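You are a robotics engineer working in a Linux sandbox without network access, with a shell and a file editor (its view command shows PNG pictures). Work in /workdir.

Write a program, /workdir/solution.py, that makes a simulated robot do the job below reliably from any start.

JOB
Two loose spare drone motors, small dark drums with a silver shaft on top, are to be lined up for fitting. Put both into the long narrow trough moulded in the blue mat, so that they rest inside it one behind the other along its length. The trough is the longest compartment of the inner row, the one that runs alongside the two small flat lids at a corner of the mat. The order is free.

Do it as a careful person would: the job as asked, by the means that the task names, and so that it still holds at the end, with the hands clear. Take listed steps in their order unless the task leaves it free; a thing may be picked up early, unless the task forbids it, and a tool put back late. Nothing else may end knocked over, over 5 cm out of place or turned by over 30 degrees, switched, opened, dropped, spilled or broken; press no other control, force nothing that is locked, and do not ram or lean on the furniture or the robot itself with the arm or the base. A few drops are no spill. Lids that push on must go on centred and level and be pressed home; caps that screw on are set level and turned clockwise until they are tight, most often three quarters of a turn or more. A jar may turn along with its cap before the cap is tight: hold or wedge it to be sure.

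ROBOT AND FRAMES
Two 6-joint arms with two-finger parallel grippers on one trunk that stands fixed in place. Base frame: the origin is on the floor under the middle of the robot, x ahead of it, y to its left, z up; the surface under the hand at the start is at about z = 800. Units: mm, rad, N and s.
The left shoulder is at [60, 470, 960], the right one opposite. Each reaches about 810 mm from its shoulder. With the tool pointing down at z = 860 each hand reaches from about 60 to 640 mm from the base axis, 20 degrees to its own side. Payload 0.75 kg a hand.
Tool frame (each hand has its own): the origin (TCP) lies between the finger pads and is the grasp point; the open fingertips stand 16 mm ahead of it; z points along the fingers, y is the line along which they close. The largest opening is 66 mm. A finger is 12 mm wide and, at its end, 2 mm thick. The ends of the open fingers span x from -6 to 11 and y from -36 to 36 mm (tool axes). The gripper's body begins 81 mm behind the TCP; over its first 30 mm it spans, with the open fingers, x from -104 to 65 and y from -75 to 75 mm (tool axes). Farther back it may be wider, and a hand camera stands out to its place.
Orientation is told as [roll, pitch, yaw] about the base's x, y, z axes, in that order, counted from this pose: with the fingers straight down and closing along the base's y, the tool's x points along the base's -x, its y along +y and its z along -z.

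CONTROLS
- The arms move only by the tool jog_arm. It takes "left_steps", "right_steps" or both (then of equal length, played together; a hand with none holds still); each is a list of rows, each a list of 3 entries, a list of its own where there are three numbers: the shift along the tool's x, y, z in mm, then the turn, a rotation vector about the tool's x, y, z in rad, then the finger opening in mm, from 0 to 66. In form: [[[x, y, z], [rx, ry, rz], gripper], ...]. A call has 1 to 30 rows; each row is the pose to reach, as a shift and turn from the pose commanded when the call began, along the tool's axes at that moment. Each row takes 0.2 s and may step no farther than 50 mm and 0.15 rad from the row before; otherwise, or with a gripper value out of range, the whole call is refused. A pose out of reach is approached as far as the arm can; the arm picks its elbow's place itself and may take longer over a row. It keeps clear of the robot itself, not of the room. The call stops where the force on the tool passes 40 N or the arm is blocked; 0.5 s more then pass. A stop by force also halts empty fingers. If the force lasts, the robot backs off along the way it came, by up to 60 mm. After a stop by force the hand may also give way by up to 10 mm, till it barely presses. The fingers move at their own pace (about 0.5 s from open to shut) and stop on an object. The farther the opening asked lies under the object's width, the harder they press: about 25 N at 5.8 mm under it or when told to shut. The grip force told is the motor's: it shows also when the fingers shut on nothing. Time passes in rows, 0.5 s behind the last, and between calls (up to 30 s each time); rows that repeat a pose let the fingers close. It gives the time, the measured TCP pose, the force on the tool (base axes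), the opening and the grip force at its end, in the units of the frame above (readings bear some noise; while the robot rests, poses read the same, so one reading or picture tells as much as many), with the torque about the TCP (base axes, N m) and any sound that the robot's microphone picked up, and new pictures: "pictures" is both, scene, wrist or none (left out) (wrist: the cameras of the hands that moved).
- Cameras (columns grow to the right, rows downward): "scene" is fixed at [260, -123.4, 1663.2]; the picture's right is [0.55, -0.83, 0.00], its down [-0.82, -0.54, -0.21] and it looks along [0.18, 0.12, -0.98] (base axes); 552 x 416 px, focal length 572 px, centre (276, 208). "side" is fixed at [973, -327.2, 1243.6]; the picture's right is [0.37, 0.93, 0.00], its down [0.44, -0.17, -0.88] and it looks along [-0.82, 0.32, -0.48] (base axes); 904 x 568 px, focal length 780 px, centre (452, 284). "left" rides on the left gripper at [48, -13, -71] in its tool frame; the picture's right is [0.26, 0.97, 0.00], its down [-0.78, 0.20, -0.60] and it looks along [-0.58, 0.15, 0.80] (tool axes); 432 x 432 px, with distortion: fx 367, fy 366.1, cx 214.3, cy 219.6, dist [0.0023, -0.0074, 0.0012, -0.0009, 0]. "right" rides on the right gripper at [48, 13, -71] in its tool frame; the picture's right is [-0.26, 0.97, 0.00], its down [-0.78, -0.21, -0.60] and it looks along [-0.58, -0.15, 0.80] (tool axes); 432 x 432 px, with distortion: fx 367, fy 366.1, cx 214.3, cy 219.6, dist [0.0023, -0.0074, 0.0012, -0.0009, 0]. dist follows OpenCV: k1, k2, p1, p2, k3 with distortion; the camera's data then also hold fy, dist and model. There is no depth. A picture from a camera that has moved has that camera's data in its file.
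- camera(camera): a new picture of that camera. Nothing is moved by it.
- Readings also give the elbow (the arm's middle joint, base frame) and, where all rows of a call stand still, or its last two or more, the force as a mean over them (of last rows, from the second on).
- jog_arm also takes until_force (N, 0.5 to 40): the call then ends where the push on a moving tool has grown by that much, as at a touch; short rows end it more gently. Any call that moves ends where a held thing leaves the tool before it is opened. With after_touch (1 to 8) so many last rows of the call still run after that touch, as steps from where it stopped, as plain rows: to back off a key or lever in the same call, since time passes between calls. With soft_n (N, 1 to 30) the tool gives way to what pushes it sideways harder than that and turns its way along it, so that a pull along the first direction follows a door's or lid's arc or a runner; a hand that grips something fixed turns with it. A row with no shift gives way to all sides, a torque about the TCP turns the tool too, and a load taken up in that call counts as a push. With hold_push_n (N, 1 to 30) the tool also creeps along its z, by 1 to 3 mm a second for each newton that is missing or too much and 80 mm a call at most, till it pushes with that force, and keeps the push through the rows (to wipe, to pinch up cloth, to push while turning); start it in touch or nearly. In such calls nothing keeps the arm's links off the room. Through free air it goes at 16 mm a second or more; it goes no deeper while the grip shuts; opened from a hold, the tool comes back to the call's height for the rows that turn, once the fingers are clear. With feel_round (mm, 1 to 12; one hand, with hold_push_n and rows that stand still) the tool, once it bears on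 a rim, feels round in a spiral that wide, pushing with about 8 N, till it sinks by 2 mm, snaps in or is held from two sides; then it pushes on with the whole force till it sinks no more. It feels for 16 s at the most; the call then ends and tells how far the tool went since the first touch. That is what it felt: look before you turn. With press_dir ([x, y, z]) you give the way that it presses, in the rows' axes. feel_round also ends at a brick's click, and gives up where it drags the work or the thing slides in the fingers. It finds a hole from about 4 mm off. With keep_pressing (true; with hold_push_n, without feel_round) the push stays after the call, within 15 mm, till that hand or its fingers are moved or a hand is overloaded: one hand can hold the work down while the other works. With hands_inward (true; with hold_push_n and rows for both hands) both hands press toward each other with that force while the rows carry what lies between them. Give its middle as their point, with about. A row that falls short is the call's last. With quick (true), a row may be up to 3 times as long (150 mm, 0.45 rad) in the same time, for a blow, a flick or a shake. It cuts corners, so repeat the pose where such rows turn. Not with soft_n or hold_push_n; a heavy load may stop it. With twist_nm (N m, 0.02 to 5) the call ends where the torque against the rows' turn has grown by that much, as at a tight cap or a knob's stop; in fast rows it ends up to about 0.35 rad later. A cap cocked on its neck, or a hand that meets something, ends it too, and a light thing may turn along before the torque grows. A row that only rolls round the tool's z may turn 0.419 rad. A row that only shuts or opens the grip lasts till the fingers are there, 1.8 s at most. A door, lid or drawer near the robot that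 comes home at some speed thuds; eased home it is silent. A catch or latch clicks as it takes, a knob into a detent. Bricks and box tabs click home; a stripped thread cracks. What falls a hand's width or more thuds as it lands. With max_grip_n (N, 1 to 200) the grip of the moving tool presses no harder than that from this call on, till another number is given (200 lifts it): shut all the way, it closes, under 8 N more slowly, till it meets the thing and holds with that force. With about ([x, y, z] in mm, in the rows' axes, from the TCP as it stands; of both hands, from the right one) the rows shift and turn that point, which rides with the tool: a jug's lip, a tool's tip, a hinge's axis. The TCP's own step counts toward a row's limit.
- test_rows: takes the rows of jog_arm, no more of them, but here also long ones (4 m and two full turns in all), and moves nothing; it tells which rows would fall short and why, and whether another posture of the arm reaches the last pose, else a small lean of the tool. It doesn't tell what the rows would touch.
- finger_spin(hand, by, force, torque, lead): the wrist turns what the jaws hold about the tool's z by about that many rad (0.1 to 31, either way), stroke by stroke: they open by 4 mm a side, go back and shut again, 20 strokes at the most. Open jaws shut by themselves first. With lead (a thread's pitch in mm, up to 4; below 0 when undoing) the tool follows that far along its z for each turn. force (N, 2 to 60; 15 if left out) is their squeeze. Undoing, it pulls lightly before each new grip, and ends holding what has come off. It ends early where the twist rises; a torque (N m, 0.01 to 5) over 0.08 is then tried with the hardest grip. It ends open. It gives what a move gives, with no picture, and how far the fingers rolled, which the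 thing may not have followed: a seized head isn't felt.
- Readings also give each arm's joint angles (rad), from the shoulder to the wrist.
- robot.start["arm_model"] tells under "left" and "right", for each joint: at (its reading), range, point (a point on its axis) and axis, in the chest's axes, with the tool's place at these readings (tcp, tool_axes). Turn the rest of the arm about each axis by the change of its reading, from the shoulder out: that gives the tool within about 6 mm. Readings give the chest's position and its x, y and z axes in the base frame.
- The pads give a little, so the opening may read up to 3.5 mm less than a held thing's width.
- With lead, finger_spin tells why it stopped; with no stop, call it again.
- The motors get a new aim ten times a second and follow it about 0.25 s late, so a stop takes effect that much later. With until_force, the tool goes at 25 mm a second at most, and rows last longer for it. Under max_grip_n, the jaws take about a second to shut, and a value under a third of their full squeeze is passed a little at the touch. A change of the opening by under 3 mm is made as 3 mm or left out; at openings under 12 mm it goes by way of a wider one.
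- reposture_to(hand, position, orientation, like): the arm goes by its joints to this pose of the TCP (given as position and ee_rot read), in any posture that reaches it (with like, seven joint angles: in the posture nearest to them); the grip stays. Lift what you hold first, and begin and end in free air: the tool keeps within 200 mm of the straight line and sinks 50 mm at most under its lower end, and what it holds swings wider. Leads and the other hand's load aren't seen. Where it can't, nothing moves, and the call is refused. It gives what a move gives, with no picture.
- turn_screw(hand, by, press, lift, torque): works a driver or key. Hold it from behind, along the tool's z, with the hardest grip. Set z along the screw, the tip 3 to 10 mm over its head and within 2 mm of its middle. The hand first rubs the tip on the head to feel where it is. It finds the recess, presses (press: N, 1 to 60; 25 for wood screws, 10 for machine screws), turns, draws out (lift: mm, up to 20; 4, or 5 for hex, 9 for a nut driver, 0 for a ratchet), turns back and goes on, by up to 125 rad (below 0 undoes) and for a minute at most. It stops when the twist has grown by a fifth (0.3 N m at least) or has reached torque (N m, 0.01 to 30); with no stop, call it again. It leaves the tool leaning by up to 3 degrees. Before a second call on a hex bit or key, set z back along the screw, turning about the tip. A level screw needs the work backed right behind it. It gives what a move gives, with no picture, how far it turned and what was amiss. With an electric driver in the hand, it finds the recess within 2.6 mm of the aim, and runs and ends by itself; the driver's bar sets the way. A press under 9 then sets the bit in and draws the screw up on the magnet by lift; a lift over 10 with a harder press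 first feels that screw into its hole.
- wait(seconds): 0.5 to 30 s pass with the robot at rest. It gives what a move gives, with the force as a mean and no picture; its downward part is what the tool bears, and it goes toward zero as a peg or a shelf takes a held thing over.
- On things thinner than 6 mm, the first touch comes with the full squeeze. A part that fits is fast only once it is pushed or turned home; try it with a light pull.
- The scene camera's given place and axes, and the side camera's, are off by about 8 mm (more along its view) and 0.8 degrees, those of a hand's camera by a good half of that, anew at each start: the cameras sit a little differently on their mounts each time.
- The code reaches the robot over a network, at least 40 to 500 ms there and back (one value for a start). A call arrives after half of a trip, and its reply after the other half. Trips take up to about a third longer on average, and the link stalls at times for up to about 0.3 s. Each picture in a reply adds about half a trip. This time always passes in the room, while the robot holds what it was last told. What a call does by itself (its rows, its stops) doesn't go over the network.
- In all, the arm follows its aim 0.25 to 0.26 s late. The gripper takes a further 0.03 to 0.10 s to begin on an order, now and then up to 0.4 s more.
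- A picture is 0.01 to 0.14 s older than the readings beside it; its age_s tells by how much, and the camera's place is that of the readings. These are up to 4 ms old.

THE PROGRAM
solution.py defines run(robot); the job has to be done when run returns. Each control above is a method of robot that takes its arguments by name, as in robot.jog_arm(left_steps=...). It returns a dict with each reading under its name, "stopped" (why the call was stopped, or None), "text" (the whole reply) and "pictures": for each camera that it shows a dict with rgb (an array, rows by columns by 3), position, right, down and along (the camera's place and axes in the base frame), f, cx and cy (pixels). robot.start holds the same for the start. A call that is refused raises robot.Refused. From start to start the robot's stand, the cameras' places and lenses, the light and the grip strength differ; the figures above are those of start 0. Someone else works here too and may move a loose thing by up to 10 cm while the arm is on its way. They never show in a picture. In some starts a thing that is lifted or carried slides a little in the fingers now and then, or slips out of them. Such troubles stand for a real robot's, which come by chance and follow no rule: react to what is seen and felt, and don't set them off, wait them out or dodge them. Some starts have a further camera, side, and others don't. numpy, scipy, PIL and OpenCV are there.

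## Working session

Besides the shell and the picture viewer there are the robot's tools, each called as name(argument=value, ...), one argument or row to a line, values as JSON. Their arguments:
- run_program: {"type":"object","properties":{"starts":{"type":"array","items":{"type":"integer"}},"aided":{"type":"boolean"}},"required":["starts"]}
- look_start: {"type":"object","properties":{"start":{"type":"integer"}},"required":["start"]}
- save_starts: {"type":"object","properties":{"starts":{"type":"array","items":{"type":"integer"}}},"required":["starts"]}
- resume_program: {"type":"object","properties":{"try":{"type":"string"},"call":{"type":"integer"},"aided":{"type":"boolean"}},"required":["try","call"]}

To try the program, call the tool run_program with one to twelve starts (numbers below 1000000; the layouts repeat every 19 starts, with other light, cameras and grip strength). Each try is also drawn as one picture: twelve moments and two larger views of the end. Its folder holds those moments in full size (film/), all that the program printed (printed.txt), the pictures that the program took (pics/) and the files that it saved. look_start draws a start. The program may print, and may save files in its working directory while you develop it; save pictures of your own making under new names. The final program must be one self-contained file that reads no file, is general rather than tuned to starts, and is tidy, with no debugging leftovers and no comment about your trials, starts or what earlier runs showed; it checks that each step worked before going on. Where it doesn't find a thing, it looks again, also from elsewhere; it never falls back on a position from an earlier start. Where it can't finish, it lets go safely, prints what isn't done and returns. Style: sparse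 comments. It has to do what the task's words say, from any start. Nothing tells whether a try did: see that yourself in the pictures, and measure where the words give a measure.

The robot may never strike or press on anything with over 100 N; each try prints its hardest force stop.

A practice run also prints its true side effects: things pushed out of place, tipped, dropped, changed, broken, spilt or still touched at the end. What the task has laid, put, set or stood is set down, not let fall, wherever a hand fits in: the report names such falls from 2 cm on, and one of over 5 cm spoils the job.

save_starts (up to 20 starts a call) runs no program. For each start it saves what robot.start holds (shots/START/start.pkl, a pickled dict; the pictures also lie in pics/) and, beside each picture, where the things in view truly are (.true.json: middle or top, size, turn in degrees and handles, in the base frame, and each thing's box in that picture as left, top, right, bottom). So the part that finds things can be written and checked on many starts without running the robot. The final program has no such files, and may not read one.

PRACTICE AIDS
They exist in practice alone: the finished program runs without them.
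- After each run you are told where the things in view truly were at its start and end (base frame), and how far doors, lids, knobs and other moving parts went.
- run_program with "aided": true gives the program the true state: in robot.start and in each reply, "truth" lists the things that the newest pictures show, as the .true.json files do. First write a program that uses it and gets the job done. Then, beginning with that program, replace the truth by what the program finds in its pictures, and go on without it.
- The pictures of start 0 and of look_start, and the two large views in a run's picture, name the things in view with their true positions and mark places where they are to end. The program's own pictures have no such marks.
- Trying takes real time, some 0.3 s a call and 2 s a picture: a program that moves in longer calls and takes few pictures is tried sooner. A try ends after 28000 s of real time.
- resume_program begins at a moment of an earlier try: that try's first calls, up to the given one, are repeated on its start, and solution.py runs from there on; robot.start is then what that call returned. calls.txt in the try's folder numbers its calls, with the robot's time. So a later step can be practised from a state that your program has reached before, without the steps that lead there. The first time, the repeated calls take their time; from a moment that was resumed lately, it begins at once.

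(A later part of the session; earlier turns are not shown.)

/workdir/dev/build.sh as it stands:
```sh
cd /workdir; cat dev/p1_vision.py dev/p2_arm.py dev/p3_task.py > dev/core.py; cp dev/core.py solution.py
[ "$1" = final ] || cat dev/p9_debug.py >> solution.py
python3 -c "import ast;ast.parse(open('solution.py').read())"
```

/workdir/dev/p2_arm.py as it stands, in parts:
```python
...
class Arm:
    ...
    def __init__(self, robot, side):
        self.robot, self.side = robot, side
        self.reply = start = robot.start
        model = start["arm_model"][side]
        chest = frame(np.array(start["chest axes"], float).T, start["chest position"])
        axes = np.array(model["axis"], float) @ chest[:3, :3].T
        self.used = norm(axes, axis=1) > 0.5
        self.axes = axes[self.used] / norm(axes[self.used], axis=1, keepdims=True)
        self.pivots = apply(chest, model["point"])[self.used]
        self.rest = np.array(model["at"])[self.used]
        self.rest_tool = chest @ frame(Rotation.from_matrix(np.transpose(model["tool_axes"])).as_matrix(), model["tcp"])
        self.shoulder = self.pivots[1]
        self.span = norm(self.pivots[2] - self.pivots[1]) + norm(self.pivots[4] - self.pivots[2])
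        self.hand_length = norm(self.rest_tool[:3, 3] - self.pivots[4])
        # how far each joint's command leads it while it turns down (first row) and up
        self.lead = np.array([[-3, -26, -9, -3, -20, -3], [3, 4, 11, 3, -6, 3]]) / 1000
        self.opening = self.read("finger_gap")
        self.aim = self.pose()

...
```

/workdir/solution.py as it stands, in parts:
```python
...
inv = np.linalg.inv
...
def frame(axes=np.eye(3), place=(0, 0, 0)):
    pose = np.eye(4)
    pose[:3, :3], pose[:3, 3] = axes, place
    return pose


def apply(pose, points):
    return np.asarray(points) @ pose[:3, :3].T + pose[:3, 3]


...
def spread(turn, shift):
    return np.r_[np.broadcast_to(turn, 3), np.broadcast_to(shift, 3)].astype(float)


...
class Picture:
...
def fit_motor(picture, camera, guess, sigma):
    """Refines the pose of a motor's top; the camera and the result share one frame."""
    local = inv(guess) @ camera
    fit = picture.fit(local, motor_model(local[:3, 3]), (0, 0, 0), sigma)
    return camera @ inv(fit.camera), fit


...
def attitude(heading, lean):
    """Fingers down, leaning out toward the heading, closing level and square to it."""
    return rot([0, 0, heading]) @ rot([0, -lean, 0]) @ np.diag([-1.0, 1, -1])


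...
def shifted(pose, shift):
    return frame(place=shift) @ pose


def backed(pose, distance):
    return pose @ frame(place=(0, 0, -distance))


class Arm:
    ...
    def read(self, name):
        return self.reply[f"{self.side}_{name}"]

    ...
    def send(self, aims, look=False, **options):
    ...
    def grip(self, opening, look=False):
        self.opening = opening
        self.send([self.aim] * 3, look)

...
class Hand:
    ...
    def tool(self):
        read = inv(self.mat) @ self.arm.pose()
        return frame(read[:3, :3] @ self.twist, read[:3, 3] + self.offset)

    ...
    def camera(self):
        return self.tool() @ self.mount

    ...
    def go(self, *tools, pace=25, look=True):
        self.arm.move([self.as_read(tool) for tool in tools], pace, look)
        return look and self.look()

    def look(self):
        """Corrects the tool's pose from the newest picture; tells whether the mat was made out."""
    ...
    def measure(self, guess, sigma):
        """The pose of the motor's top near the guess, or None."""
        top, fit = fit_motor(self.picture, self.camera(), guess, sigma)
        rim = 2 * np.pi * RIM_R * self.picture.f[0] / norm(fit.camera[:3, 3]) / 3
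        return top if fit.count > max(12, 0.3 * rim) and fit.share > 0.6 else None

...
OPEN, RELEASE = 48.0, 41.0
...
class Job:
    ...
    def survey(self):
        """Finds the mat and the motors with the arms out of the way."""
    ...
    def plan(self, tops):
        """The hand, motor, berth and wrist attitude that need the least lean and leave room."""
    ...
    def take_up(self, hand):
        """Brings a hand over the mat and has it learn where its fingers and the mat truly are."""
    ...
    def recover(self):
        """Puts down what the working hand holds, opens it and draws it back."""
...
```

View /workdir/m0.png

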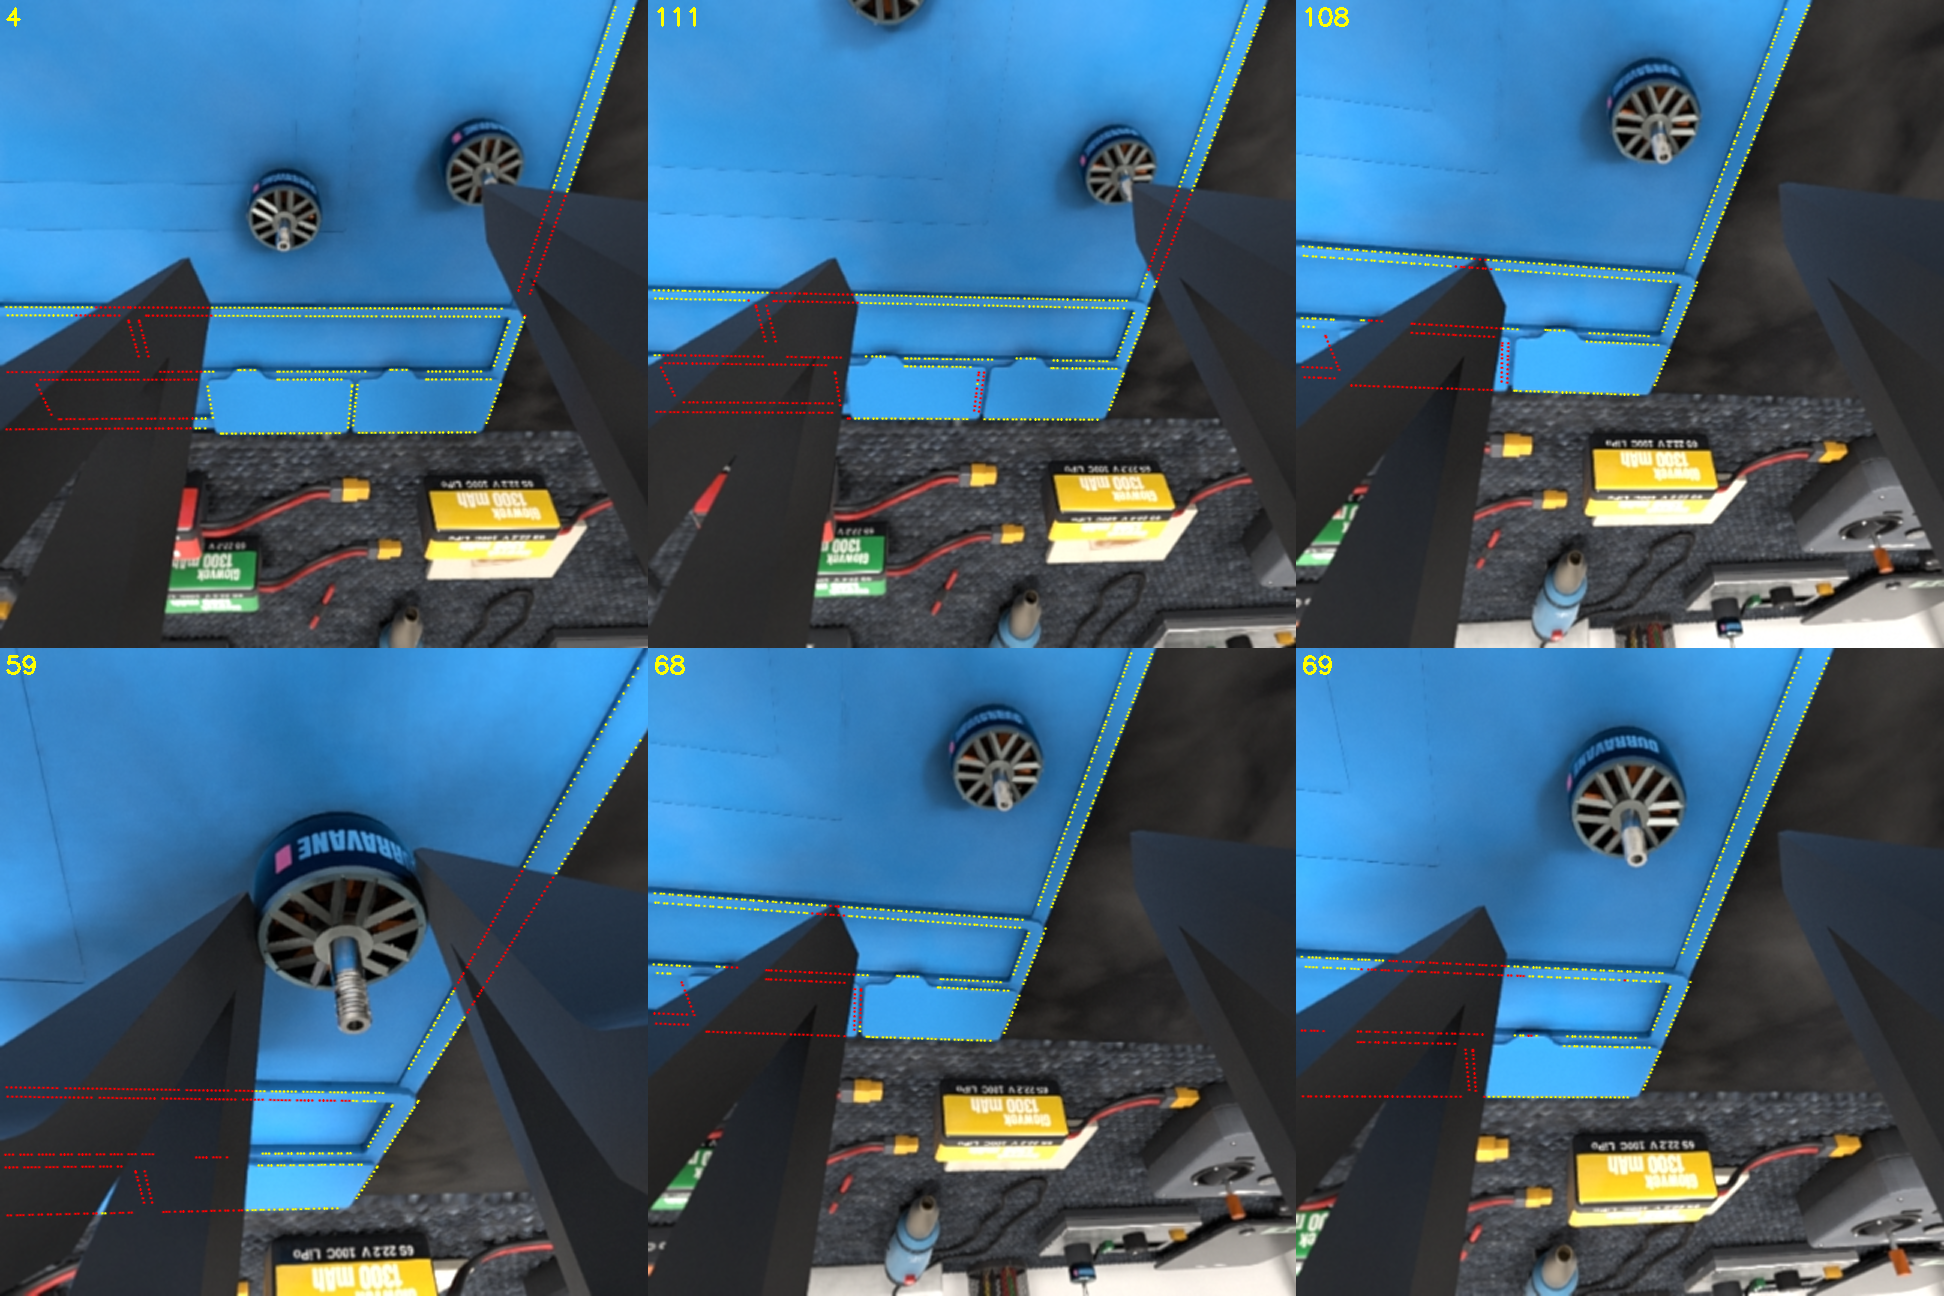

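```bash
cd /workdir; cat > dev/x2.py <<'E'

def _run(robot):
    job = Job(robot)
    job.survey()
    job.take_up(job.plan(job.motors).hand)
    hand = job.active
    def see():
        hand.picture = Picture(hand.arm.reply["pictures"][hand.arm.side])
        return True
    hand.look = see
    top = min(job.motors, key=lambda t: t[1])
    trials = [(16, 0, 3, 200), (16, 0, 5, 200), (16, -4, 5, 200), (16, 3, 3, 200), (16, 0, 1.5, 200), (0, 0, 3, 200), (0, 0, 6, 200), (0, 0, 9, 200), (16, 0, 3, 10), (16, -4, 3, 200), (16, 0, 19, 200), (16, 0, 22, 200)]
    first = True
    for lean, x, z, force in trials:
        try:
            axes = attitude(0.42, np.radians(lean))
            goal = lambda d: backed(frame(axes, top - axes @ (x, 0, z)), d)
            hand.arm.opening = OPEN
            hand.arm.send([hand.arm.aim], max_grip_n=force)
            ds = [70, 35, 12, 3, 0] if first else [12, 3, 0]
            while ds:
                d = ds.pop(0)
                hand.go(goal(d), pace=25 if d > 30 else 8)
                pose = hand.measure(frame(place=top), spread(1e-3, 5))
                if pose is None:
                    print('trouble lost'); job.recover(); job.survey(); del hand.look; job.take_up(hand); hand.look = see
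                    top = min(job.motors, key=lambda t: t[1]); ds = [70, 35, 12, 3, 0]; continue
                top = pose[:3, 3]
            first = False
            held = inv(hand.tool()) @ frame(place=top)
            print('EXP --- lean', lean, 'x', x, 'z', z, 'force', force, 'open', held[:3, 3].round(1))
            hand.arm.grip(0); hand.arm.grip(0, look=True); hand.look()
            def show(tag):
                t, f = fit_motor(hand.picture, hand.camera(), hand.tool() @ held, spread((.05, .05, 1e-3), 6))
                print('EXP', len(_LOG)-1, tag, 'tip', apply(hand.tool(), (0, 0, 16)).round(1), 'top', t[:3, 3].round(1), np.degrees(t[:2, 2]).round(1), f.count, round(f.share, 2), 'in tool', (inv(hand.tool()) @ t)[:3, 3].round(1), 'gap', hand.arm.read('finger_gap'), hand.arm.read('grip_force'))
                return t
            t0 = t = show('shut')
            base = hand.tool()
            for dz in (7, 10, 13):
                hand.go(shifted(base, (0, 0, dz)), pace=4)
                t = show(dz)
                if hand.tool()[2, 3] - base[2, 3] > 4: break
            if t[2, 3] - t0[2, 3] > 1.5:
                hand.go(shifted(hand.tool(), (0, 0, t0[2, 3] - t[2, 3])), pace=4)
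                t = show('down')
            hand.arm.grip(OPEN)
            hand.go(backed(hand.tool(), 25), pace=12)
            top = np.r_[t[:2, 3], top[2]]
        except Trouble as e:
            print('trouble', e)
            hand.arm.grip(OPEN)
            hand.go(backed(hand.tool(), 25), pace=12)
E
sh dev/build.sh; cat dev/x2.py >> solution.py
```

```text
(no output)
```

run_program(
  starts=[0,3],
)

```text
start 0: the program ran to its end; ended at 241 s after 124 calls; force stops 0; side effects: none; picture: runs/005_start0/film.png
truly, at the start (base frame, mm): spare motor middle [440.0, -40.0, 804.0], turned -90.0 degrees; long mat tray top [536.0, -92.0, 802.0], turned -90.0 degrees; spare motor middle [460.0, -110.0, 804.0], turned -90.0 degrees; spare motor's bell middle [440.0, -40.0, 813.0], turned to -0.0 degrees (shut 0.0, open 360.0); silicone work mat middle [447.0, -225.0, 803.0], turned -90.0 degrees; spare motor's bell middle [460.0, -110.0, 813.0], turned to -0.0 degrees (shut 0.0, open 360.0); outer screw box lid middle [579.0, -39.0, 807.0], turned to -0.0 degrees (shut 0.0, open 150.0); inner screw box lid middle [579.0, -115.0, 807.0], turned to -0.0 degrees (shut 0.0, open 150.0); battery pack middle [660.0, -200.0, 824.0], turned -90.0 degrees; battery pack middle [665.0, 10.0, 824.0], turned -90.0 degrees; black wire of the yellow pack middle [668.0, 85.0, 817.0]; plug of the yellow pack middle [665.0, 137.0, 809.0], turned 0.0 degrees; red wire of the yellow pack middle [677.0, 85.0, 817.0]; black wire of the red pack middle [663.0, -125.0, 817.0]; red wire of the red pack middle [672.0, -125.0, 817.0]; circuit board middle [650.0, -360.0, 806.0], turned -82.0 degrees
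truly, at the end (base frame, mm): spare motor middle [440.0, -40.0, 804.0], turned -90.0 degrees; long mat tray top [537.0, -92.0, 802.0], turned -90.0 degrees; spare motor middle [388.0, -74.0, 804.0], turned -97.0 degrees; spare motor's bell middle [388.0, -74.0, 813.0], turned to 53.3 degrees (shut 0.0, open 360.0); spare motor's bell middle [440.0, -40.0, 813.0], turned to 0.0 degrees (shut 0.0, open 360.0); silicone work mat middle [448.0, -225.0, 803.0], turned -90.0 degrees; outer screw box lid middle [579.0, -39.0, 807.0], turned to -0.0 degrees (shut 0.0, open 150.0); inner screw box lid middle [579.0, -114.0, 807.0], turned to -0.0 degrees (shut 0.0, open 150.0); plug of the red pack middle [660.0, -73.0, 809.0], turned 0.0 degrees; black wire of the red pack middle [663.0, -125.0, 817.0]; battery pack middle [665.0, 10.0, 824.0], turned -90.0 degrees; red wire of the red pack middle [672.0, -125.0, 817.0]; battery pack middle [660.0, -200.0, 824.0], turned -90.0 degrees; black wire of the yellow pack middle [668.0, 85.0, 817.0]; red wire of the yellow pack middle [677.0, 85.0, 817.0]; plug of the yellow pack middle [665.0, 137.0, 809.0], turned 0.0 degrees
truly, parts that move: spare motor's bell turns from 0 (shut) to 360 (open) degrees: -0 at the start, -0 to -0 on the way, 0 at the end; spare motor's bell turns from 0 (shut) to 360 (open) degrees: -0 at the start, -0 to -0 on the way, -0 at the end; outer screw box lid turns from 0 (shut) to 150 (open) degrees: -0 at the start, -0 to -0 on the way, -0 at the end; inner screw box lid turns from 0 (shut) to 150 (open) degrees: -0 at the start, -0 to -0 on the way, -0 at the end; brass insert slides from 0 (shut) to 5 (open) mm: 0 at the start, 0 to 0 on the way, 0 at the end; throttle stick turns from -25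 (shut) to 25 (open) degrees: -25 at the start, -25 to -25 on the way, -25 at the end; spare motor's bell turns from 0 (shut) to 360 (open) degrees: -0.5 at the start, -0.5 to -0.5 on the way, -0.5 at the end; spare motor's bell turns from 0 (shut) to 360 (open) degrees: -1.1 at the start, -1.2 to 1.7 on the way, 1.6 at the end
ight by [ -0.5  -3.3 -24.5] miss [1.1 0.9 1.3] F [1.3, 3.9, 6.2] gap 47.7 0.0
   #99 t195.2 right by [  0.7   0.2 -10. ] miss [ 0.1 -0.7 -1.1] F [-3.5, -5.1, 4.5] gap 47.7 0.0
   #100 t196.9 right by [ 0.4  1.3 -1.9] miss [ 0.  -1.7 -0.6] F [-5.4, -7.7, 4.3] gap 47.7 0.0
EXP --- lean 16 x -4 z 3 force 200 open [-4.9  1.2  2.3]
EXP 102 shut tip [-63.4 153.9   5.8] top [-61.9 154.2  19.6] [-1.1 -0.8] 66 0.85 in tool [-5.2 -0.3  3.2] gap 26.4 24.9
   #103 t202.4 right by [-0.  0.  7.] miss [-0.1  0.7  0.2] F [1.7, 1.3, -8.3] gap 26.4 24.6
EXP 103 7 tip [-63.6 154.6  13. ] top [-62.1 154.8  26.9] [-0.6 -0.8] 66 0.85 in tool [-5.1 -0.3  3.1] gap 26.4 24.6
   #104 t204.4 right by [ 0.   0.  -7.3] miss [ 0.5 -0.2  0.4] F [1.6, 1.8, 5.6] gap 26.4 24.9
EXP 104 down tip [-63.1 154.4   6.1] top [-61.5 154.7  19.9] [-0.8 -0.8] 66 0.85 in tool [-5.2 -0.3  3.2] gap 26.4 24.9
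   #106 t208.3 right by [-6.3 -2.7 24.1] miss [-0.8  1.2  0.2] F [10.1, 12.0, -5.8] gap 48.0 0.0
   #108 t211.0 right by [4.9 0.5 4.6] miss [-1.7 -2.1 -2.3] F [-9.1, -11.8, 0.0] gap 48.0 0.1
   #109 t212.9 right by [ 3.4  2.9 -6.6] miss [1.8 1.  0.8] F [-6.4, -7.7, 3.5] gap 48.0 0.1
   #110 t214.7 right by [-0.6 -0.8 -3.9] miss [ 1.1 -0.3  2. ] F [3.6, 1.6, 5.7] gap 48.0 0.0
EXP --- lean 16 x 0 z 19 force 200 open [ 1.6  1.  20.3]
EXP 112 shut tip [-62.  154.2  24. ] top [-61.5 154.2  19. ] [-0.3 -0.1] 55 0.96 in tool [ 0.9 -0.2 20.8] gap 3.1 25.0
   #113 t220.4 right by [-0.  0.  7.] miss [-0.1 -0.4  1.7] F [-1.7, -1.5, -7.6] gap 3.1 24.9
EXP 113 7 tip [-62.1 153.8  32.7] top [-61.2 154.1  19.4] [-1.  -0.6] 64 0.96 in tool [ 2.8 -0.1 29. ] gap 3.1 24.9
   #115 t224.5 right by [-6.3 -2.8 24. ] miss [ 0.7 -0.  -0. ] F [10.1, 12.6, -5.6] gap 47.7 0.0
   #117 t227.6 right by [  2.    1.1 -20.5] miss [-1.9 -0.3 -0.8] F [0.9, 1.2, 6.1] gap 47.7 0.2
   #118 t229.6 right by [ 3.5  1.5 -8.2] miss [ 1.3 -1.7 -1.4] F [-6.3, -7.3, 4.4] gap 47.7 0.0
   #119 t231.5 right by [-0.4  1.6 -1.5] miss [ 0.8 -0.1 -0.1] F [-2.1, -3.4, 5.3] gap 47.7 0.0
EXP --- lean 16 x 0 z 22 force 200 open [ 1.   0.5 21.4]
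EXP 121 shut tip [-62.4 154.5  25.1] top [-61.7 154.7  19. ] [-0.5 -0.2] 57 0.97 in tool [ 1.  -0.2 22.1] gap 3.1 24.9
   #122 t237.1 right by [0. 0. 7.] miss [ 0.4 -0.   0.5] F [-0.2, -1.6, -7.0] gap 3.1 25.1
EXP 122 7 tip [-62.  154.5  32.6] top [-61.5 154.6  19.1] [-1.1 -0.6] 67 0.99 in tool [ 3.3 -0.1 29. ] gap 3.1 25.1
   #124 t241.0 right by [-6.5 -2.8 24. ] miss [1.6 1.6 1.2] F [9.5, 13.6, -5.4] gap 47.7 0.0

start 3: the program crashed; ended at 0 s after 1 calls; force stops 0; side effects: none; picture: runs/005_start3/film.png
truly, at the start (base frame, mm): spare motor middle [440.0, -40.0, 804.0], turned -90.0 degrees; long mat tray top [536.0, -92.0, 802.0], turned -90.0 degrees; spare motor middle [460.0, -110.0, 804.0], turned -90.0 degrees; spare motor's bell middle [440.0, -40.0, 813.0], turned to -0.0 degrees (shut 0.0, open 360.0); spare motor's bell middle [460.0, -110.0, 813.0], turned to -0.0 degrees (shut 0.0, open 360.0); outer screw box lid middle [579.0, -39.0, 807.0], turned to -0.0 degrees (shut 0.0, open 150.0); silicone work mat middle [447.0, -225.0, 803.0], turned -90.0 degrees; inner screw box lid middle [579.0, -115.0, 807.0], turned to -0.0 degrees (shut 0.0, open 150.0); battery pack middle [665.0, 10.0, 824.0], turned -90.0 degrees; black wire of the yellow pack middle [668.0, 85.0, 817.0]; plug of the yellow pack middle [665.0, 137.0, 809.0], turned 0.0 degrees; red wire of the yellow pack middle [677.0, 85.0, 817.0]; plug of the red pack middle [660.0, -73.0, 809.0], turned 0.0 degrees; pitch stick middle [714.0, 186.0, 863.0], turned to 0.0 degrees (shut -25.0, open 25.0); black wire of the red pack middle [663.0, -125.0, 817.0]; pitch gimbal middle [714.0, 186.0, 839.0], turned to -0.0 degrees (shut -25.0, open 25.0)
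truly, at the end (base frame, mm): spare motor middle [440.0, -40.0, 804.0], turned -90.0 degrees; long mat tray top [536.0, -92.0, 802.0], turned -90.0 degrees; spare motor middle [460.0, -110.0, 804.0], turned -90.0 degrees; spare motor's bell middle [440.0, -40.0, 813.0], turned to -0.0 degrees (shut 0.0, open 360.0); spare motor's bell middle [460.0, -110.0, 813.0], turned to -0.0 degrees (shut 0.0, open 360.0); outer screw box lid middle [579.0, -39.0, 807.0], turned to -0.0 degrees (shut 0.0, open 150.0); silicone work mat middle [447.0, -225.0, 803.0], turned -90.0 degrees; inner screw box lid middle [579.0, -115.0, 807.0], turned to -0.0 degrees (shut 0.0, open 150.0); battery pack middle [665.0, 10.0, 824.0], turned -90.0 degrees; black wire of the yellow pack middle [668.0, 85.0, 817.0]; plug of the yellow pack middle [665.0, 137.0, 809.0], turned 0.0 degrees; red wire of the yellow pack middle [677.0, 85.0, 817.0]; plug of the red pack middle [660.0, -73.0, 809.0], turned 0.0 degrees; pitch stick middle [714.0, 186.0, 863.0], turned to 0.0 degrees (shut -25.0, open 25.0); pitch gimbal middle [714.0, 186.0, 839.0], turned to -0.0 degrees (shut -25.0, open 25.0); black wire of the red pack middle [663.0, -125.0, 817.0]
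truly, parts that move: spare motor's bell turns from 0 (shut) to 360 (open) degrees: -0 at the start, -0 to -0 on the way, -0 at the end; spare motor's bell turns from 0 (shut) to 360 (open) degrees: -0 at the start, -0 to -0 on the way, -0 at the end; outer screw box lid turns from 0 (shut) to 150 (open) degrees: -0 at the start, -0 to -0 on the way, -0 at the end; inner screw box lid turns from 0 (shut) to 150 (open) degrees: -0 at the start, -0 to -0 on the way, -0 at the end; pitch stick turns from -25 (shut) to 25 (open) degrees: 0 at the start, 0 to 0 on the way, 0 at the end; pitch gimbal turns from -25 (shut) to 25 (open) degrees: -0 at the start, -0 to -0 on the way, -0 at the end
Traceback (most recent call last):
  File "solution.py", line 813, in run
    _run(_Rec(robot))
    ~~~~^^^^^^^^^^^^^
  File "solution.py", line 819, in _run
    job.survey()
    ~~~~~~~~~~^^
  File "solution.py", line 589, in survey
    self.clear_hands()
    ~~~~~~~~~~~~~~~~^^
  File "solution.py", line 584, in clear_hands
    hand.arm.park()
    ~~~~~~~~~~~~~^^
  File "solution.py", line 453, in park
    self.move(rise + [rest], 30)
    ~~~~~~~~~^^^^^^^^^^^^^^^^^^^
  File "solution.py", line 793, in _m
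    _move(s, goals, pace, look)
    ~~~~~^^^^^^^^^^^^^^^^^^^^^^
  File "solution.py", line 438, in move
    self.send(aims[at:at + 30], look and at + 30 >= len(aims))
    ~~~~~~~~~^^^^^^^^^^^^^^^^^^^^^^^^^^^^^^^^^^^^^^^^^^^^^^^^^
  File "solution.py", line 410, in send
    self.reply = self.robot.jog_arm(**{f"{self.side}_steps": rows}, pictures="wrist" if look else "none", **options)
                 ~~~~~~~~~~~~~~~~~~^^^^^^^^^^^^^^^^^^^^^^^^^^^^^^^^^^^^^^^^^^^^^^^^^^^^^^^^^^^^^^^^^^^^^^^^^^^^^^^^^
  File "solution.py", line 787, in f
    out = getattr(s.r, name)(**kw); _LOG.append((name, kw, out)); return out
Refused: 66.1 is not a number from 0 to 66
```

```bash
cd /workdir; grep -h "EXP\|trouble\|Error" runs/005_start0/printed.txt;echo; grep -h "EXP\|trouble\|Error" runs/005_start3/printed.txt
```

```text
trouble lost
EXP --- lean 16 x 0 z 3 force 200 open [-0.4  0.8  1.1]
EXP 18 shut tip [-52.1 157.9   5.8] top [-55.  156.4  19.6] [-1.1 -0.3] 70 0.91 in tool [-0.7 -0.3  1.9] gap 26.4 24.9
EXP 19 7 tip [-54.1 155.9   6.3] top [-56.8 154.6  20.1] [-0.6  0.5] 70 0.91 in tool [-0.6 -0.3  1.9] gap 26.4 25.4
EXP 20 10 tip [-53.4 158.   12.8] top [-56.2 156.6  26.6] [-0.8  0. ] 62 0.9 in tool [-0.7 -0.3  1.9] gap 26.4 24.6
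EXP 21 down tip [-52.7 158.1   5.9] top [-55.5 156.7  19.7] [-0.8  0.1] 70 0.91 in tool [-0.6 -0.3  1.9] gap 26.4 25.1
EXP --- lean 16 x 0 z 5 force 200 open [0.3 1.3 4.2]
EXP 29 shut tip [-51.5 158.    9.7] top [-54.7 156.3  19.5] [-1.  -0.7] 72 0.94 in tool [ 0.7 -0.3  5.5] gap 26.4 24.5
EXP 30 7 tip [-50.4 158.5  17.6] top [-54.8 156.4  19.9] [-0.7 -0.3] 73 0.95 in tool [ 4.  -0.2 12.4] gap 26.4 24.5
EXP --- lean 16 x -4 z 5 force 200 open [-2.9  0.3  5.2]
EXP 38 shut tip [-54.9 156.1   8.5] top [-54.4 155.9  19.6] [-0.7 -1. ] 68 0.87 in tool [-3.5 -0.3  5.4] gap 26.4 25.3
EXP 39 7 tip [-55.7 155.6  16.7] top [-54.6 155.9  20. ] [-0.8 -0.6] 67 0.91 in tool [-2.  -0.2 13.1] gap 26.4 25.1
EXP --- lean 16 x 3 z 3 force 200 open [3.9 0.2 3.2]
EXP 47 shut tip [-46.4 160.1  10.7] top [-53.9 156.5  19.9] [-0.9 -0.4] 68 0.92 in tool [ 5.4 -0.3  4.8] gap 26.0 24.6
trouble the right arm was stopped: stopped in row 4 (right hand): the held thing left the tool; the commanded pose is now the measured one
EXP --- lean 16 x 0 z 1.5 force 200 open [ 0.6 -0.4  0.6]
EXP 56 shut tip [-59.1 154.6   5.8] top [-63.1 152.5  19.7] [-1.1 -0.8] 71 0.92 in tool [ 0.4 -0.2  1.3] gap 26.4 25.1
EXP 57 7 tip [-59.1 155.4  10.8] top [-63.  153.4  24.8] [-0.9 -0.4] 69 0.9 in tool [ 0.4 -0.2  1.4] gap 26.4 25.3
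EXP 58 down tip [-58.6 155.4   5.4] top [-62.7 153.3  19.6] [-0.9 -0.5] 71 0.92 in tool [ 0.5 -0.2  1.2] gap 26.4 25.0
EXP --- lean 0 x 0 z 3 force 200 open [1.  1.4 2.2]
EXP 66 shut tip [-57.3 151.7   2.9] top [-58.9 150.7  15.8] [-0.9 -0.2] 60 0.87 in tool [ 1.9 -0.3  3.1] gap 26.4 25.3
EXP 67 7 tip [-57.1 151.9   9.7] top [-58.7 150.9  15.6] [-1.   0.1] 64 0.88 in tool [ 1.9 -0.2 10.1] gap 26.4 24.6
EXP --- lean 0 x 0 z 6 force 200 open [0.2 1.  5.5]
EXP 75 shut tip [-58.  150.9   4.3] top [-58.2 150.6  15.6] [-1.2 -0.2] 64 0.93 in tool [ 0.2 -0.3  4.8] gap 26.4 25.2
EXP 76 7 tip [-57.8 151.3  14.5] top [-58.5 150.8  15.7] [-1.   0.4] 67 0.87 in tool [ 0.8 -0.2 14.8] gap 26.4 24.9
EXP --- lean 0 x 0 z 9 force 200 open [-0.4  0.6  7.6]
EXP 84 shut tip [-58.1 150.5   6.8] top [-57.9 150.3  15.4] [-1.2 -0.2] 66 0.94 in tool [-0.1 -0.3  7.4] gap 26.4 25.1
EXP 85 7 tip [-58.2 150.4  14.7] top [-58.4 150.1  15.3] [-1.4  0.3] 67 0.87 in tool [ 0.3 -0.2 15.4] gap 26.4 25.1
EXP --- lean 16 x 0 z 3 force 10 open [-0.1 -0.9  3.4]
EXP 93 shut tip [-58.5 157.2   8.6] top [-62.5 155.1  19.6] [-1.1 -0.5] 72 0.94 in tool [ 1.1 -0.3  4.2] gap 26.7 9.4
EXP 94 7 tip [-58.1 157.1  17.3] top [-62.7 154.9  20.1] [-0.9 -0.3] 72 0.92 in tool [ 4.1 -0.2 11.8] gap 26.7 9.7
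EXP --- lean 16 x -4 z 3 force 200 open [-4.9  1.2  2.3]
EXP 102 shut tip [-63.4 153.9   5.8] top [-61.9 154.2  19.6] [-1.1 -0.8] 66 0.85 in tool [-5.2 -0.3  3.2] gap 26.4 24.9
EXP 103 7 tip [-63.6 154.6  13. ] top [-62.1 154.8  26.9] [-0.6 -0.8] 66 0.85 in tool [-5.1 -0.3  3.1] gap 26.4 24.6
EXP 104 down tip [-63.1 154.4   6.1] top [-61.5 154.7  19.9] [-0.8 -0.8] 66 0.85 in tool [-5.2 -0.3  3.2] gap 26.4 24.9
EXP --- lean 16 x 0 z 19 force 200 open [ 1.6  1.  20.3]
EXP 112 shut tip [-62.  154.2  24. ] top [-61.5 154.2  19. ] [-0.3 -0.1] 55 0.96 in tool [ 0.9 -0.2 20.8] gap 3.1 25.0
EXP 113 7 tip [-62.1 153.8  32.7] top [-61.2 154.1  19.4] [-1.  -0.6] 64 0.96 in tool [ 2.8 -0.1 29. ] gap 3.1 24.9
EXP --- lean 16 x 0 z 22 force 200 open [ 1.   0.5 21.4]
EXP 121 shut tip [-62.4 154.5  25.1] top [-61.7 154.7  19. ] [-0.5 -0.2] 57 0.97 in tool [ 1.  -0.2 22.1] gap 3.1 24.9
EXP 122 7 tip [-62.  154.5  32.6] top [-61.5 154.6  19.1] [-1.1 -0.6] 67 0.99 in tool [ 3.3 -0.1 29. ] gap 3.1 25.1
```

```bash
cd /workdir; python3 - <<'E'
import json,glob
for t in json.load(open('shots/0/pics/000_scene.true.json'))['things'] if glob.glob('shots/0/pics/000_scene.true.json') else json.load(open(glob.glob('shots/0/pics/*scene.true.json')[0]))['things']:
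    if 'motor' in t['name'] or 'tray' in t['name']: print(t)
E
sed -i 's/self.opening = self.read("finger_gap")/self.opening = min(self.read("finger_gap"), 66)/' dev/p2_arm.py
sed -i 's/^    trials = .*/    trials = [(16, 0, 1, 200), (28, -2, 1, 200), (38, 0, 0, 200), (38, 3, -1, 200), (38, -6, 4, 200), (38, -8, 5, 200), (25, -7, 4, 200), (16, 0, 7, 3), (0, 0, 1, 200), (0, 0, 2, 200), (0, 0, 16.8, 200), (16, -3, 0, 8), (16,-3,-2,200)]/' dev/x2.py
sh dev/build.sh; cat dev/x2.py >> solution.py
```

```text
{'name': 'spare motor', 'centre': [440.0, -40.0, 804.0], 'size': [26.0, 26.0, 3.0], 'yaw': -90.0, 'tilt': 0, 'foot_top_z': [802.0, 805.0], 'box': [284, 191, 299, 205]}
{'name': 'long mat tray', 'top': [536.0, -92.0, 802.0], 'size': [166.0, 36.0], 'yaw': -90.0}
{'name': 'spare motor', 'centre': [460.0, -110.0, 804.0], 'size': [26.0, 26.0, 3.0], 'yaw': -90.0, 'tilt': 0, 'foot_top_z': [802.0, 805.0], 'box': [329, 205, 345, 219]}
{'name': "spare motor's bell", 'centre': [440.0, -40.0, 813.0], 'moves': 'turns', 'axis': [0.0, 0.0, 1.0], 'pivot': [440.0, -40.0, 806.0], 'now': -0.0, 'shut_open': [0.0, 360.0], 'box': [282, 189, 301, 208]}
{'name': "spare motor's bell", 'centre': [460.0, -110.0, 813.0], 'moves': 'turns', 'axis': [0.0, 0.0, 1.0], 'pivot': [460.0, -110.0, 806.0], 'now': -0.0, 'shut_open': [0.0, 360.0], 'box': [327, 203, 346, 222]}
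```

run_program(
  starts=[3],
)

```text
start 3: the program ran to its end; ended at 230 s after 137 calls; force stops 0; side effects: none; picture: runs/006_start3/film.png
truly, at the start (base frame, mm): spare motor middle [440.0, -40.0, 804.0], turned -90.0 degrees; long mat tray top [536.0, -92.0, 802.0], turned -90.0 degrees; spare motor middle [460.0, -110.0, 804.0], turned -90.0 degrees; spare motor's bell middle [440.0, -40.0, 813.0], turned to -0.0 degrees (shut 0.0, open 360.0); spare motor's bell middle [460.0, -110.0, 813.0], turned to -0.0 degrees (shut 0.0, open 360.0); outer screw box lid middle [579.0, -39.0, 807.0], turned to -0.0 degrees (shut 0.0, open 150.0); silicone work mat middle [447.0, -225.0, 803.0], turned -90.0 degrees; inner screw box lid middle [579.0, -115.0, 807.0], turned to -0.0 degrees (shut 0.0, open 150.0); battery pack middle [665.0, 10.0, 824.0], turned -90.0 degrees; black wire of the yellow pack middle [668.0, 85.0, 817.0]; plug of the yellow pack middle [665.0, 137.0, 809.0], turned 0.0 degrees; red wire of the yellow pack middle [677.0, 85.0, 817.0]; plug of the red pack middle [660.0, -73.0, 809.0], turned 0.0 degrees; pitch stick middle [714.0, 186.0, 863.0], turned to 0.0 degrees (shut -25.0, open 25.0); black wire of the red pack middle [663.0, -125.0, 817.0]; pitch gimbal middle [714.0, 186.0, 839.0], turned to -0.0 degrees (shut -25.0, open 25.0)
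truly, at the end (base frame, mm): spare motor middle [441.0, -37.0, 804.0], turned -90.0 degrees; long mat tray top [537.0, -91.0, 802.0], turned -90.0 degrees; spare motor middle [457.0, -107.0, 804.0], turned -97.0 degrees; spare motor's bell middle [457.0, -107.0, 813.0], turned to 17.9 degrees (shut 0.0, open 360.0); spare motor's bell middle [441.0, -37.0, 813.0], turned to -0.0 degrees (shut 0.0, open 360.0); inner screw box lid middle [579.0, -113.0, 807.0], turned to -0.0 degrees (shut 0.0, open 150.0); silicone work mat middle [448.0, -224.0, 803.0], turned -90.0 degrees; outer screw box lid middle [579.0, -38.0, 807.0], turned to -0.0 degrees (shut 0.0, open 150.0); black wire of the red pack middle [663.0, -125.0, 817.0]; plug of the red pack middle [660.0, -73.0, 809.0], turned 0.0 degrees; red wire of the red pack middle [672.0, -125.0, 817.0]; battery pack middle [660.0, -200.0, 824.0], turned -90.0 degrees; battery pack middle [665.0, 10.0, 824.0], turned -90.0 degrees; black wire of the green pack middle [743.0, -95.0, 817.0]; black wire of the yellow pack middle [668.0, 85.0, 817.0]; battery pack middle [740.0, -170.0, 824.0], turned -90.0 degrees
truly, parts that move: spare motor's bell turns from 0 (shut) to 360 (open) degrees: -0 at the start, -0 to -0 on the way, -0 at the end; spare motor's bell turns from 0 (shut) to 360 (open) degrees: -0 at the start, -0 to -0 on the way, 0 at the end; outer screw box lid turns from 0 (shut) to 150 (open) degrees: -0 at the start, -0 to 0.1 on the way, -0 at the end; inner screw box lid turns from 0 (shut) to 150 (open) degrees: -0 at the start, -0 to -0 on the way, -0 at the end; pitch stick turns from -25 (shut) to 25 (open) degrees: 0 at the start, 0 to 0 on the way, 0 at the end; pitch gimbal turns from -25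 (shut) to 25 (open) degrees: -0 at the start, -0 to -0 on the way, -0 at the end; throttle stick turns from -25 (shut) to 25 (open) degrees: -25 at the start, -25 to -25 on the way, -25 at the end; spare motor's bell turns from 0 (shut) to 360 (open) degrees: -0.7 at the start, -0.7 to -0.7 on the way, -0.7 at the end
25.7 25.1
   #114 t191.2 right by [0. 0. 7.] miss [-0.3 -0.  -1. ] F [5.0, 4.2, -7.2] gap 25.4 24.8
EXP 114 7 tip [ 10.1 118.1  24.5] top [ 10.5 118.2  24.2] [-0.9  0.8] 66 0.96 in tool [-0.4 -0.1 16.3] gap 25.4 24.8
   #115 t193.0 right by [ 0.   0.  -6.2] miss [-0.3  0.4  1.1] F [0.5, 1.0, 4.4] gap 25.4 24.6
EXP 115 down tip [  9.8 118.5  19.4] top [ 10.2 118.6  19.1] [-0.7  0.6] 67 0.97 in tool [-0.4 -0.1 16.4] gap 25.4 24.6
   #117 t196.4 right by [ 0.  0. 25.] miss [-0.3 -0.4 -0.9] F [0.7, -0.3, -7.7] gap 48.2 0.0
   #119 t199.4 right by [ -5.6  -2.1 -28.6] miss [0.7 1.2 3.3] F [15.4, 12.7, -4.3] gap 48.2 0.0
   #120 t201.2 right by [  1.1   0.1 -12.8] miss [-1.  -0.3  2. ] F [-9.8, -9.6, 3.1] gap 48.2 0.1
   #121 t202.8 right by [ 1.5  0.5 -4.3] miss [-0.6  0.1  1.3] F [-12.7, -10.7, 5.4] gap 48.2 0.0
EXP --- lean 16 x -3 z 0 force 8 open [-3.3 -0.4  1.3]
EXP 123 shut tip [ 12.8 122.2   3. ] top [ 10.9 121.1  17.4] [-1.  -0.8] 67 0.87 in tool [-2.  -0.1  1.6] gap 26.8 6.6
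   #124 t209.1 right by [0. 0. 7.] miss [-0.9 -2.2 -1.3] F [-1.1, -0.2, -8.0] gap 26.8 6.2
EXP 124 7 tip [ 11.8 119.8   8.6] top [ 10.  118.9  23. ] [-0.6 -0.2] 67 0.88 in tool [-2.  -0.1  1.6] gap 26.8 6.2
   #125 t210.8 right by [-0.   0.  -5.7] miss [-0.3  0.2  0.1] F [-2.1, -2.1, 7.7] gap 26.8 6.8
EXP 125 down tip [ 11.5 120.    3. ] top [  9.7 119.1  17.4] [-0.6 -0.3] 67 0.88 in tool [-2.  -0.1  1.6] gap 26.8 6.8
   #127 t214.3 right by [-6.3 -2.7 24. ] miss [0.4 1.9 1.8] F [11.5, 11.1, -5.8] gap 47.9 0.1
   #129 t216.9 right by [  0.3   2.5 -17.4] miss [-1.6 -0.4 -1.7] F [-7.9, -9.0, 3.0] gap 47.9 0.0
   #130 t218.5 right by [ 3.2  1.3 -7.1] miss [ 0.1 -0.3  0.4] F [-13.2, -11.6, 5.3] gap 47.9 0.0
   #131 t220.1 right by [ 0.9  0.8 -3.1] miss [0.9 0.8 3.2] F [-11.7, -11.5, 9.0] gap 47.5 0.1
EXP --- lean 16 x -3 z -2 force 200 open [-1.1 -0.5  0.6]
EXP 133 shut tip [ 12.8 123.5   3.1] top [  9.9 122.   17.6] [-1.4 -0.9] 67 0.91 in tool [-1.  -0.1  1.2] gap 26.3 25.0
   #134 t224.9 right by [-0.  0.  7.] miss [-0.2 -2.3 -1.9] F [1.1, 0.5, -8.9] gap 26.3 24.7
EXP 134 7 tip [ 12.5 121.1   8.1] top [  9.8 119.7  22.6] [-1.2 -0.5] 67 0.89 in tool [-1.1 -0.1  1.3] gap 26.3 24.7
   #135 t226.7 right by [ 0.  0. -5.] miss [ 0.3 -0.6 -0. ] F [-5.6, -6.2, 6.8] gap 26.3 25.6
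EXP 135 down tip [ 12.8 120.5   3.1] top [  9.9 119.1  17.8] [-1.  -0.3] 67 0.91 in tool [-0.9 -0.1  1.1] gap 26.3 25.6
   #137 t230.2 right by [-6.3 -2.6 24. ] miss [-1.4  4.   1.7] F [13.0, 12.9, -5.1] gap 48.2 0.0
```

```bash
cd /workdir; grep -h "EXP\|trouble\|Error" runs/006_start3/printed.txt
```

```text
EXP --- lean 16 x 0 z 1 force 200 open [ 0.5 -0.2  0.8]
EXP 13 shut tip [ 16.3 118.5   3.4] top [ 12.9 116.7  17.6] [-0.9 -0.7] 67 0.88 in tool [-0.2 -0.2  1.3] gap 26.6 24.9
EXP 14 7 tip [ 15.8 117.9   5.4] top [ 12.5 116.3  19.6] [-0.6 -0.3] 68 0.89 in tool [-0.2 -0.1  1.3] gap 26.6 25.0
EXP 15 10 tip [ 16.  118.   11.2] top [ 12.7 116.4  25.3] [-0.7 -0.5] 65 0.86 in tool [-0.3 -0.1  1.4] gap 26.6 25.3
EXP 16 down tip [ 16.7 117.5   3.4] top [ 13.1 115.8  17.7] [-0.8 -0.3] 69 0.91 in tool [-0.2 -0.1  1.2] gap 26.6 24.8
EXP --- lean 28 x -2 z 1 force 200 open [-1.9 -0.1  0.3]
EXP 24 shut tip [ 19.3 117.7   4.1] top [ 15.2 115.8  17.3] [-1.6 -0.5] 63 0.83 in tool [-2.2 -0.   2.2] gap 26.6 24.4
EXP 25 7 tip [ 18.6 117.7  10. ] top [ 14.5 115.8  23.2] [-1.7 -0.5] 63 0.84 in tool [-2.3 -0.   2.2] gap 26.6 25.1
EXP 26 down tip [ 18.8 116.2   4.3] top [ 14.3 114.3  17.7] [-1.5 -0.3] 62 0.83 in tool [-2.1  0.   2. ] gap 26.6 25.2
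EXP --- lean 38 x 0 z 0 force 200 open [-0.7  0.2  0.3]
EXP 34 shut tip [ 30.1 116.9   6.4] top [ 19.1 112.3  19.5] [-3.   0.2] 61 0.86 in tool [ 1.2  0.1 -1.6] gap 26.3 25.2
EXP 35 7 tip [ 30.2 117.5  13.8] top [ 19.3 112.9  26.8] [-2.5 -0.1] 61 0.86 in tool [ 1.2  0.3 -1.6] gap 26.3 24.5
EXP 36 down tip [ 29.3 118.3   6.2] top [ 18.7 113.5  19.2] [-3.  -0.2] 62 0.85 in tool [ 1.   0.1 -1.4] gap 26.3 24.6
EXP --- lean 38 x 3 z -1 force 200 open [ 3.3  0.3 -0.8]
EXP 44 shut tip [ 34.6 119.6   8. ] top [ 15.7 111.2  19.3] [-1.7  1. ] 63 0.94 in tool [ 9.1  0.2 -5.7] gap 22.9 24.6
EXP 45 7 tip [ 34.1 120.3  14.7] top [ 15.4 111.9  26. ] [-2.   0.5] 64 0.96 in tool [ 9.1  0.2 -5.6] gap 22.9 24.5
EXP 46 down tip [ 33.8 119.9   7.4] top [ 15.2 111.5  18.7] [-1.6  0.7] 64 0.94 in tool [ 9.1  0.2 -5.5] gap 22.9 25.2
EXP --- lean 38 x -6 z 4 force 200 open [-6.7 -0.1  5.3]
EXP 54 shut tip [ 18.2 111.6   6.8] top [ 18.3 111.3  18.9] [-1.3  0. ] 60 0.87 in tool [-7.4 -0.3  6.5] gap 26.3 25.2
EXP 55 7 tip [ 18.3 112.2  14.4] top [ 18.4 111.9  26.4] [-0.8 -0.3] 62 0.89 in tool [-7.4 -0.2  6.5] gap 26.3 25.3
EXP 56 down tip [ 18.1 111.3   7.1] top [ 18.1 110.9  19.2] [-0.9  0.2] 59 0.86 in tool [-7.3 -0.3  6.3] gap 26.3 25.0
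EXP --- lean 38 x -8 z 5 force 200 open [-6.9  0.2  5. ]
EXP 64 shut tip [ 20.9 110.9   6.6] top [ 19.9 110.2  19.2] [-1.4  0.2] 61 0.87 in tool [-6.9 -0.3  5.4] gap 26.3 24.8
EXP 65 7 tip [ 21.3 111.5  13.7] top [ 20.6 111.   26.1] [-1.  -0.1] 62 0.89 in tool [-7.  -0.2  5.7] gap 26.3 25.5
EXP 66 down tip [ 20.9 110.3   6.6] top [ 20.3 109.7  19.1] [-1.4  0.2] 62 0.87 in tool [-7.1 -0.3  5.7] gap 26.3 25.2
EXP --- lean 25 x -7 z 4 force 200 open [-6.8 -0.5  3.1]
EXP 74 shut tip [ 10.4 110.6   3.5] top [ 15.2 112.3  16.7] [ 0.2 -0.1] 60 0.79 in tool [-10.2  -0.4   6.3] gap 26.3 25.0
EXP 75 7 tip [  9.4 111.3   9.4] top [ 14.4 113.1  22.5] [ 0.2 -0.2] 59 0.78 in tool [-10.3  -0.4   6.4] gap 26.3 25.5
EXP 76 down tip [  9.4 110.6   3.4] top [ 12.9 112.   16.8] [-1.9 -0.6] 60 0.78 in tool [-9.1 -0.2  5.5] gap 26.3 24.5
EXP --- lean 16 x 0 z 7 force 3 open [ 0.6 -1.2  6.4]
EXP 84 shut tip [ 13.8 115.5   8.2] top [ 10.8 114.1  17.5] [-1.2 -0.5] 69 0.93 in tool [ 0.5 -0.1  6.2] gap 27.2 1.6
EXP 85 7 tip [ 14.  116.   15.2] top [ 10.5 114.3  17.3] [-0.8 -0.4] 72 0.97 in tool [ 3.2 -0.1 12.8] gap 27.2 1.5
EXP --- lean 0 x 0 z 1 force 200 open [ 0.7 -0.2  0.5]
EXP 93 shut tip [ 10.3 116.2   3.3] top [  9.9 115.9  18.8] [-0.8 -0.3] 49 0.71 in tool [ 0.5 -0.2  0.6] gap 26.3 25.7
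EXP 94 7 tip [ 10.7 116.6   8.3] top [ 10.3 116.3  23.8] [-0.8 -0.2] 60 0.86 in tool [ 0.5 -0.2  0.6] gap 26.3 24.7
EXP 95 down tip [ 11.  117.3   3.2] top [ 10.6 117.   18.6] [-1.  -0.4] 53 0.77 in tool [ 0.4 -0.2  0.6] gap 26.3 25.2
EXP --- lean 0 x 0 z 2 force 200 open [ 0.8 -0.5  1.8]
EXP 103 shut tip [  9.9 117.9   2.9] top [ 10.1 117.8  18.4] [-0.6 -0.3] 52 0.76 in tool [-0.1 -0.2  0.5] gap 26.3 24.9
EXP 104 7 tip [ 10.1 117.    7.6] top [ 10.2 117.   23.2] [-0.4  0.3] 60 0.86 in tool [-0.1 -0.2  0.4] gap 26.3 25.1
EXP 105 down tip [ 10.7 118.    3.2] top [ 10.9 117.9  18.7] [-0.7 -0.1] 54 0.78 in tool [-0.1 -0.2  0.5] gap 26.3 25.0
EXP --- lean 0 x 0 z 16.8 force 200 open [ 0.1 -0.1 16.6]
EXP 113 shut tip [ 10.4 118.1  18.5] top [ 11.1 118.   18. ] [-1. -0.] 66 0.94 in tool [-0.6 -0.4 16.5] gap 25.7 25.1
EXP 114 7 tip [ 10.1 118.1  24.5] top [ 10.5 118.2  24.2] [-0.9  0.8] 66 0.96 in tool [-0.4 -0.1 16.3] gap 25.4 24.8
EXP 115 down tip [  9.8 118.5  19.4] top [ 10.2 118.6  19.1] [-0.7  0.6] 67 0.97 in tool [-0.4 -0.1 16.4] gap 25.4 24.6
EXP --- lean 16 x -3 z 0 force 8 open [-3.3 -0.4  1.3]
EXP 123 shut tip [ 12.8 122.2   3. ] top [ 10.9 121.1  17.4] [-1.  -0.8] 67 0.87 in tool [-2.  -0.1  1.6] gap 26.8 6.6
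EXP 124 7 tip [ 11.8 119.8   8.6] top [ 10.  118.9  23. ] [-0.6 -0.2] 67 0.88 in tool [-2.  -0.1  1.6] gap 26.8 6.2
EXP 125 down tip [ 11.5 120.    3. ] top [  9.7 119.1  17.4] [-0.6 -0.3] 67 0.88 in tool [-2.  -0.1  1.6] gap 26.8 6.8
EXP --- lean 16 x -3 z -2 force 200 open [-1.1 -0.5  0.6]
EXP 133 shut tip [ 12.8 123.5   3.1] top [  9.9 122.   17.6] [-1.4 -0.9] 67 0.91 in tool [-1.  -0.1  1.2] gap 26.3 25.0
EXP 134 7 tip [ 12.5 121.1   8.1] top [  9.8 119.7  22.6] [-1.2 -0.5] 67 0.89 in tool [-1.1 -0.1  1.3] gap 26.3 24.7
EXP 135 down tip [ 12.8 120.5   3.1] top [  9.9 119.1  17.8] [-1.  -0.3] 67 0.91 in tool [-0.9 -0.1  1.1] gap 26.3 25.6
```

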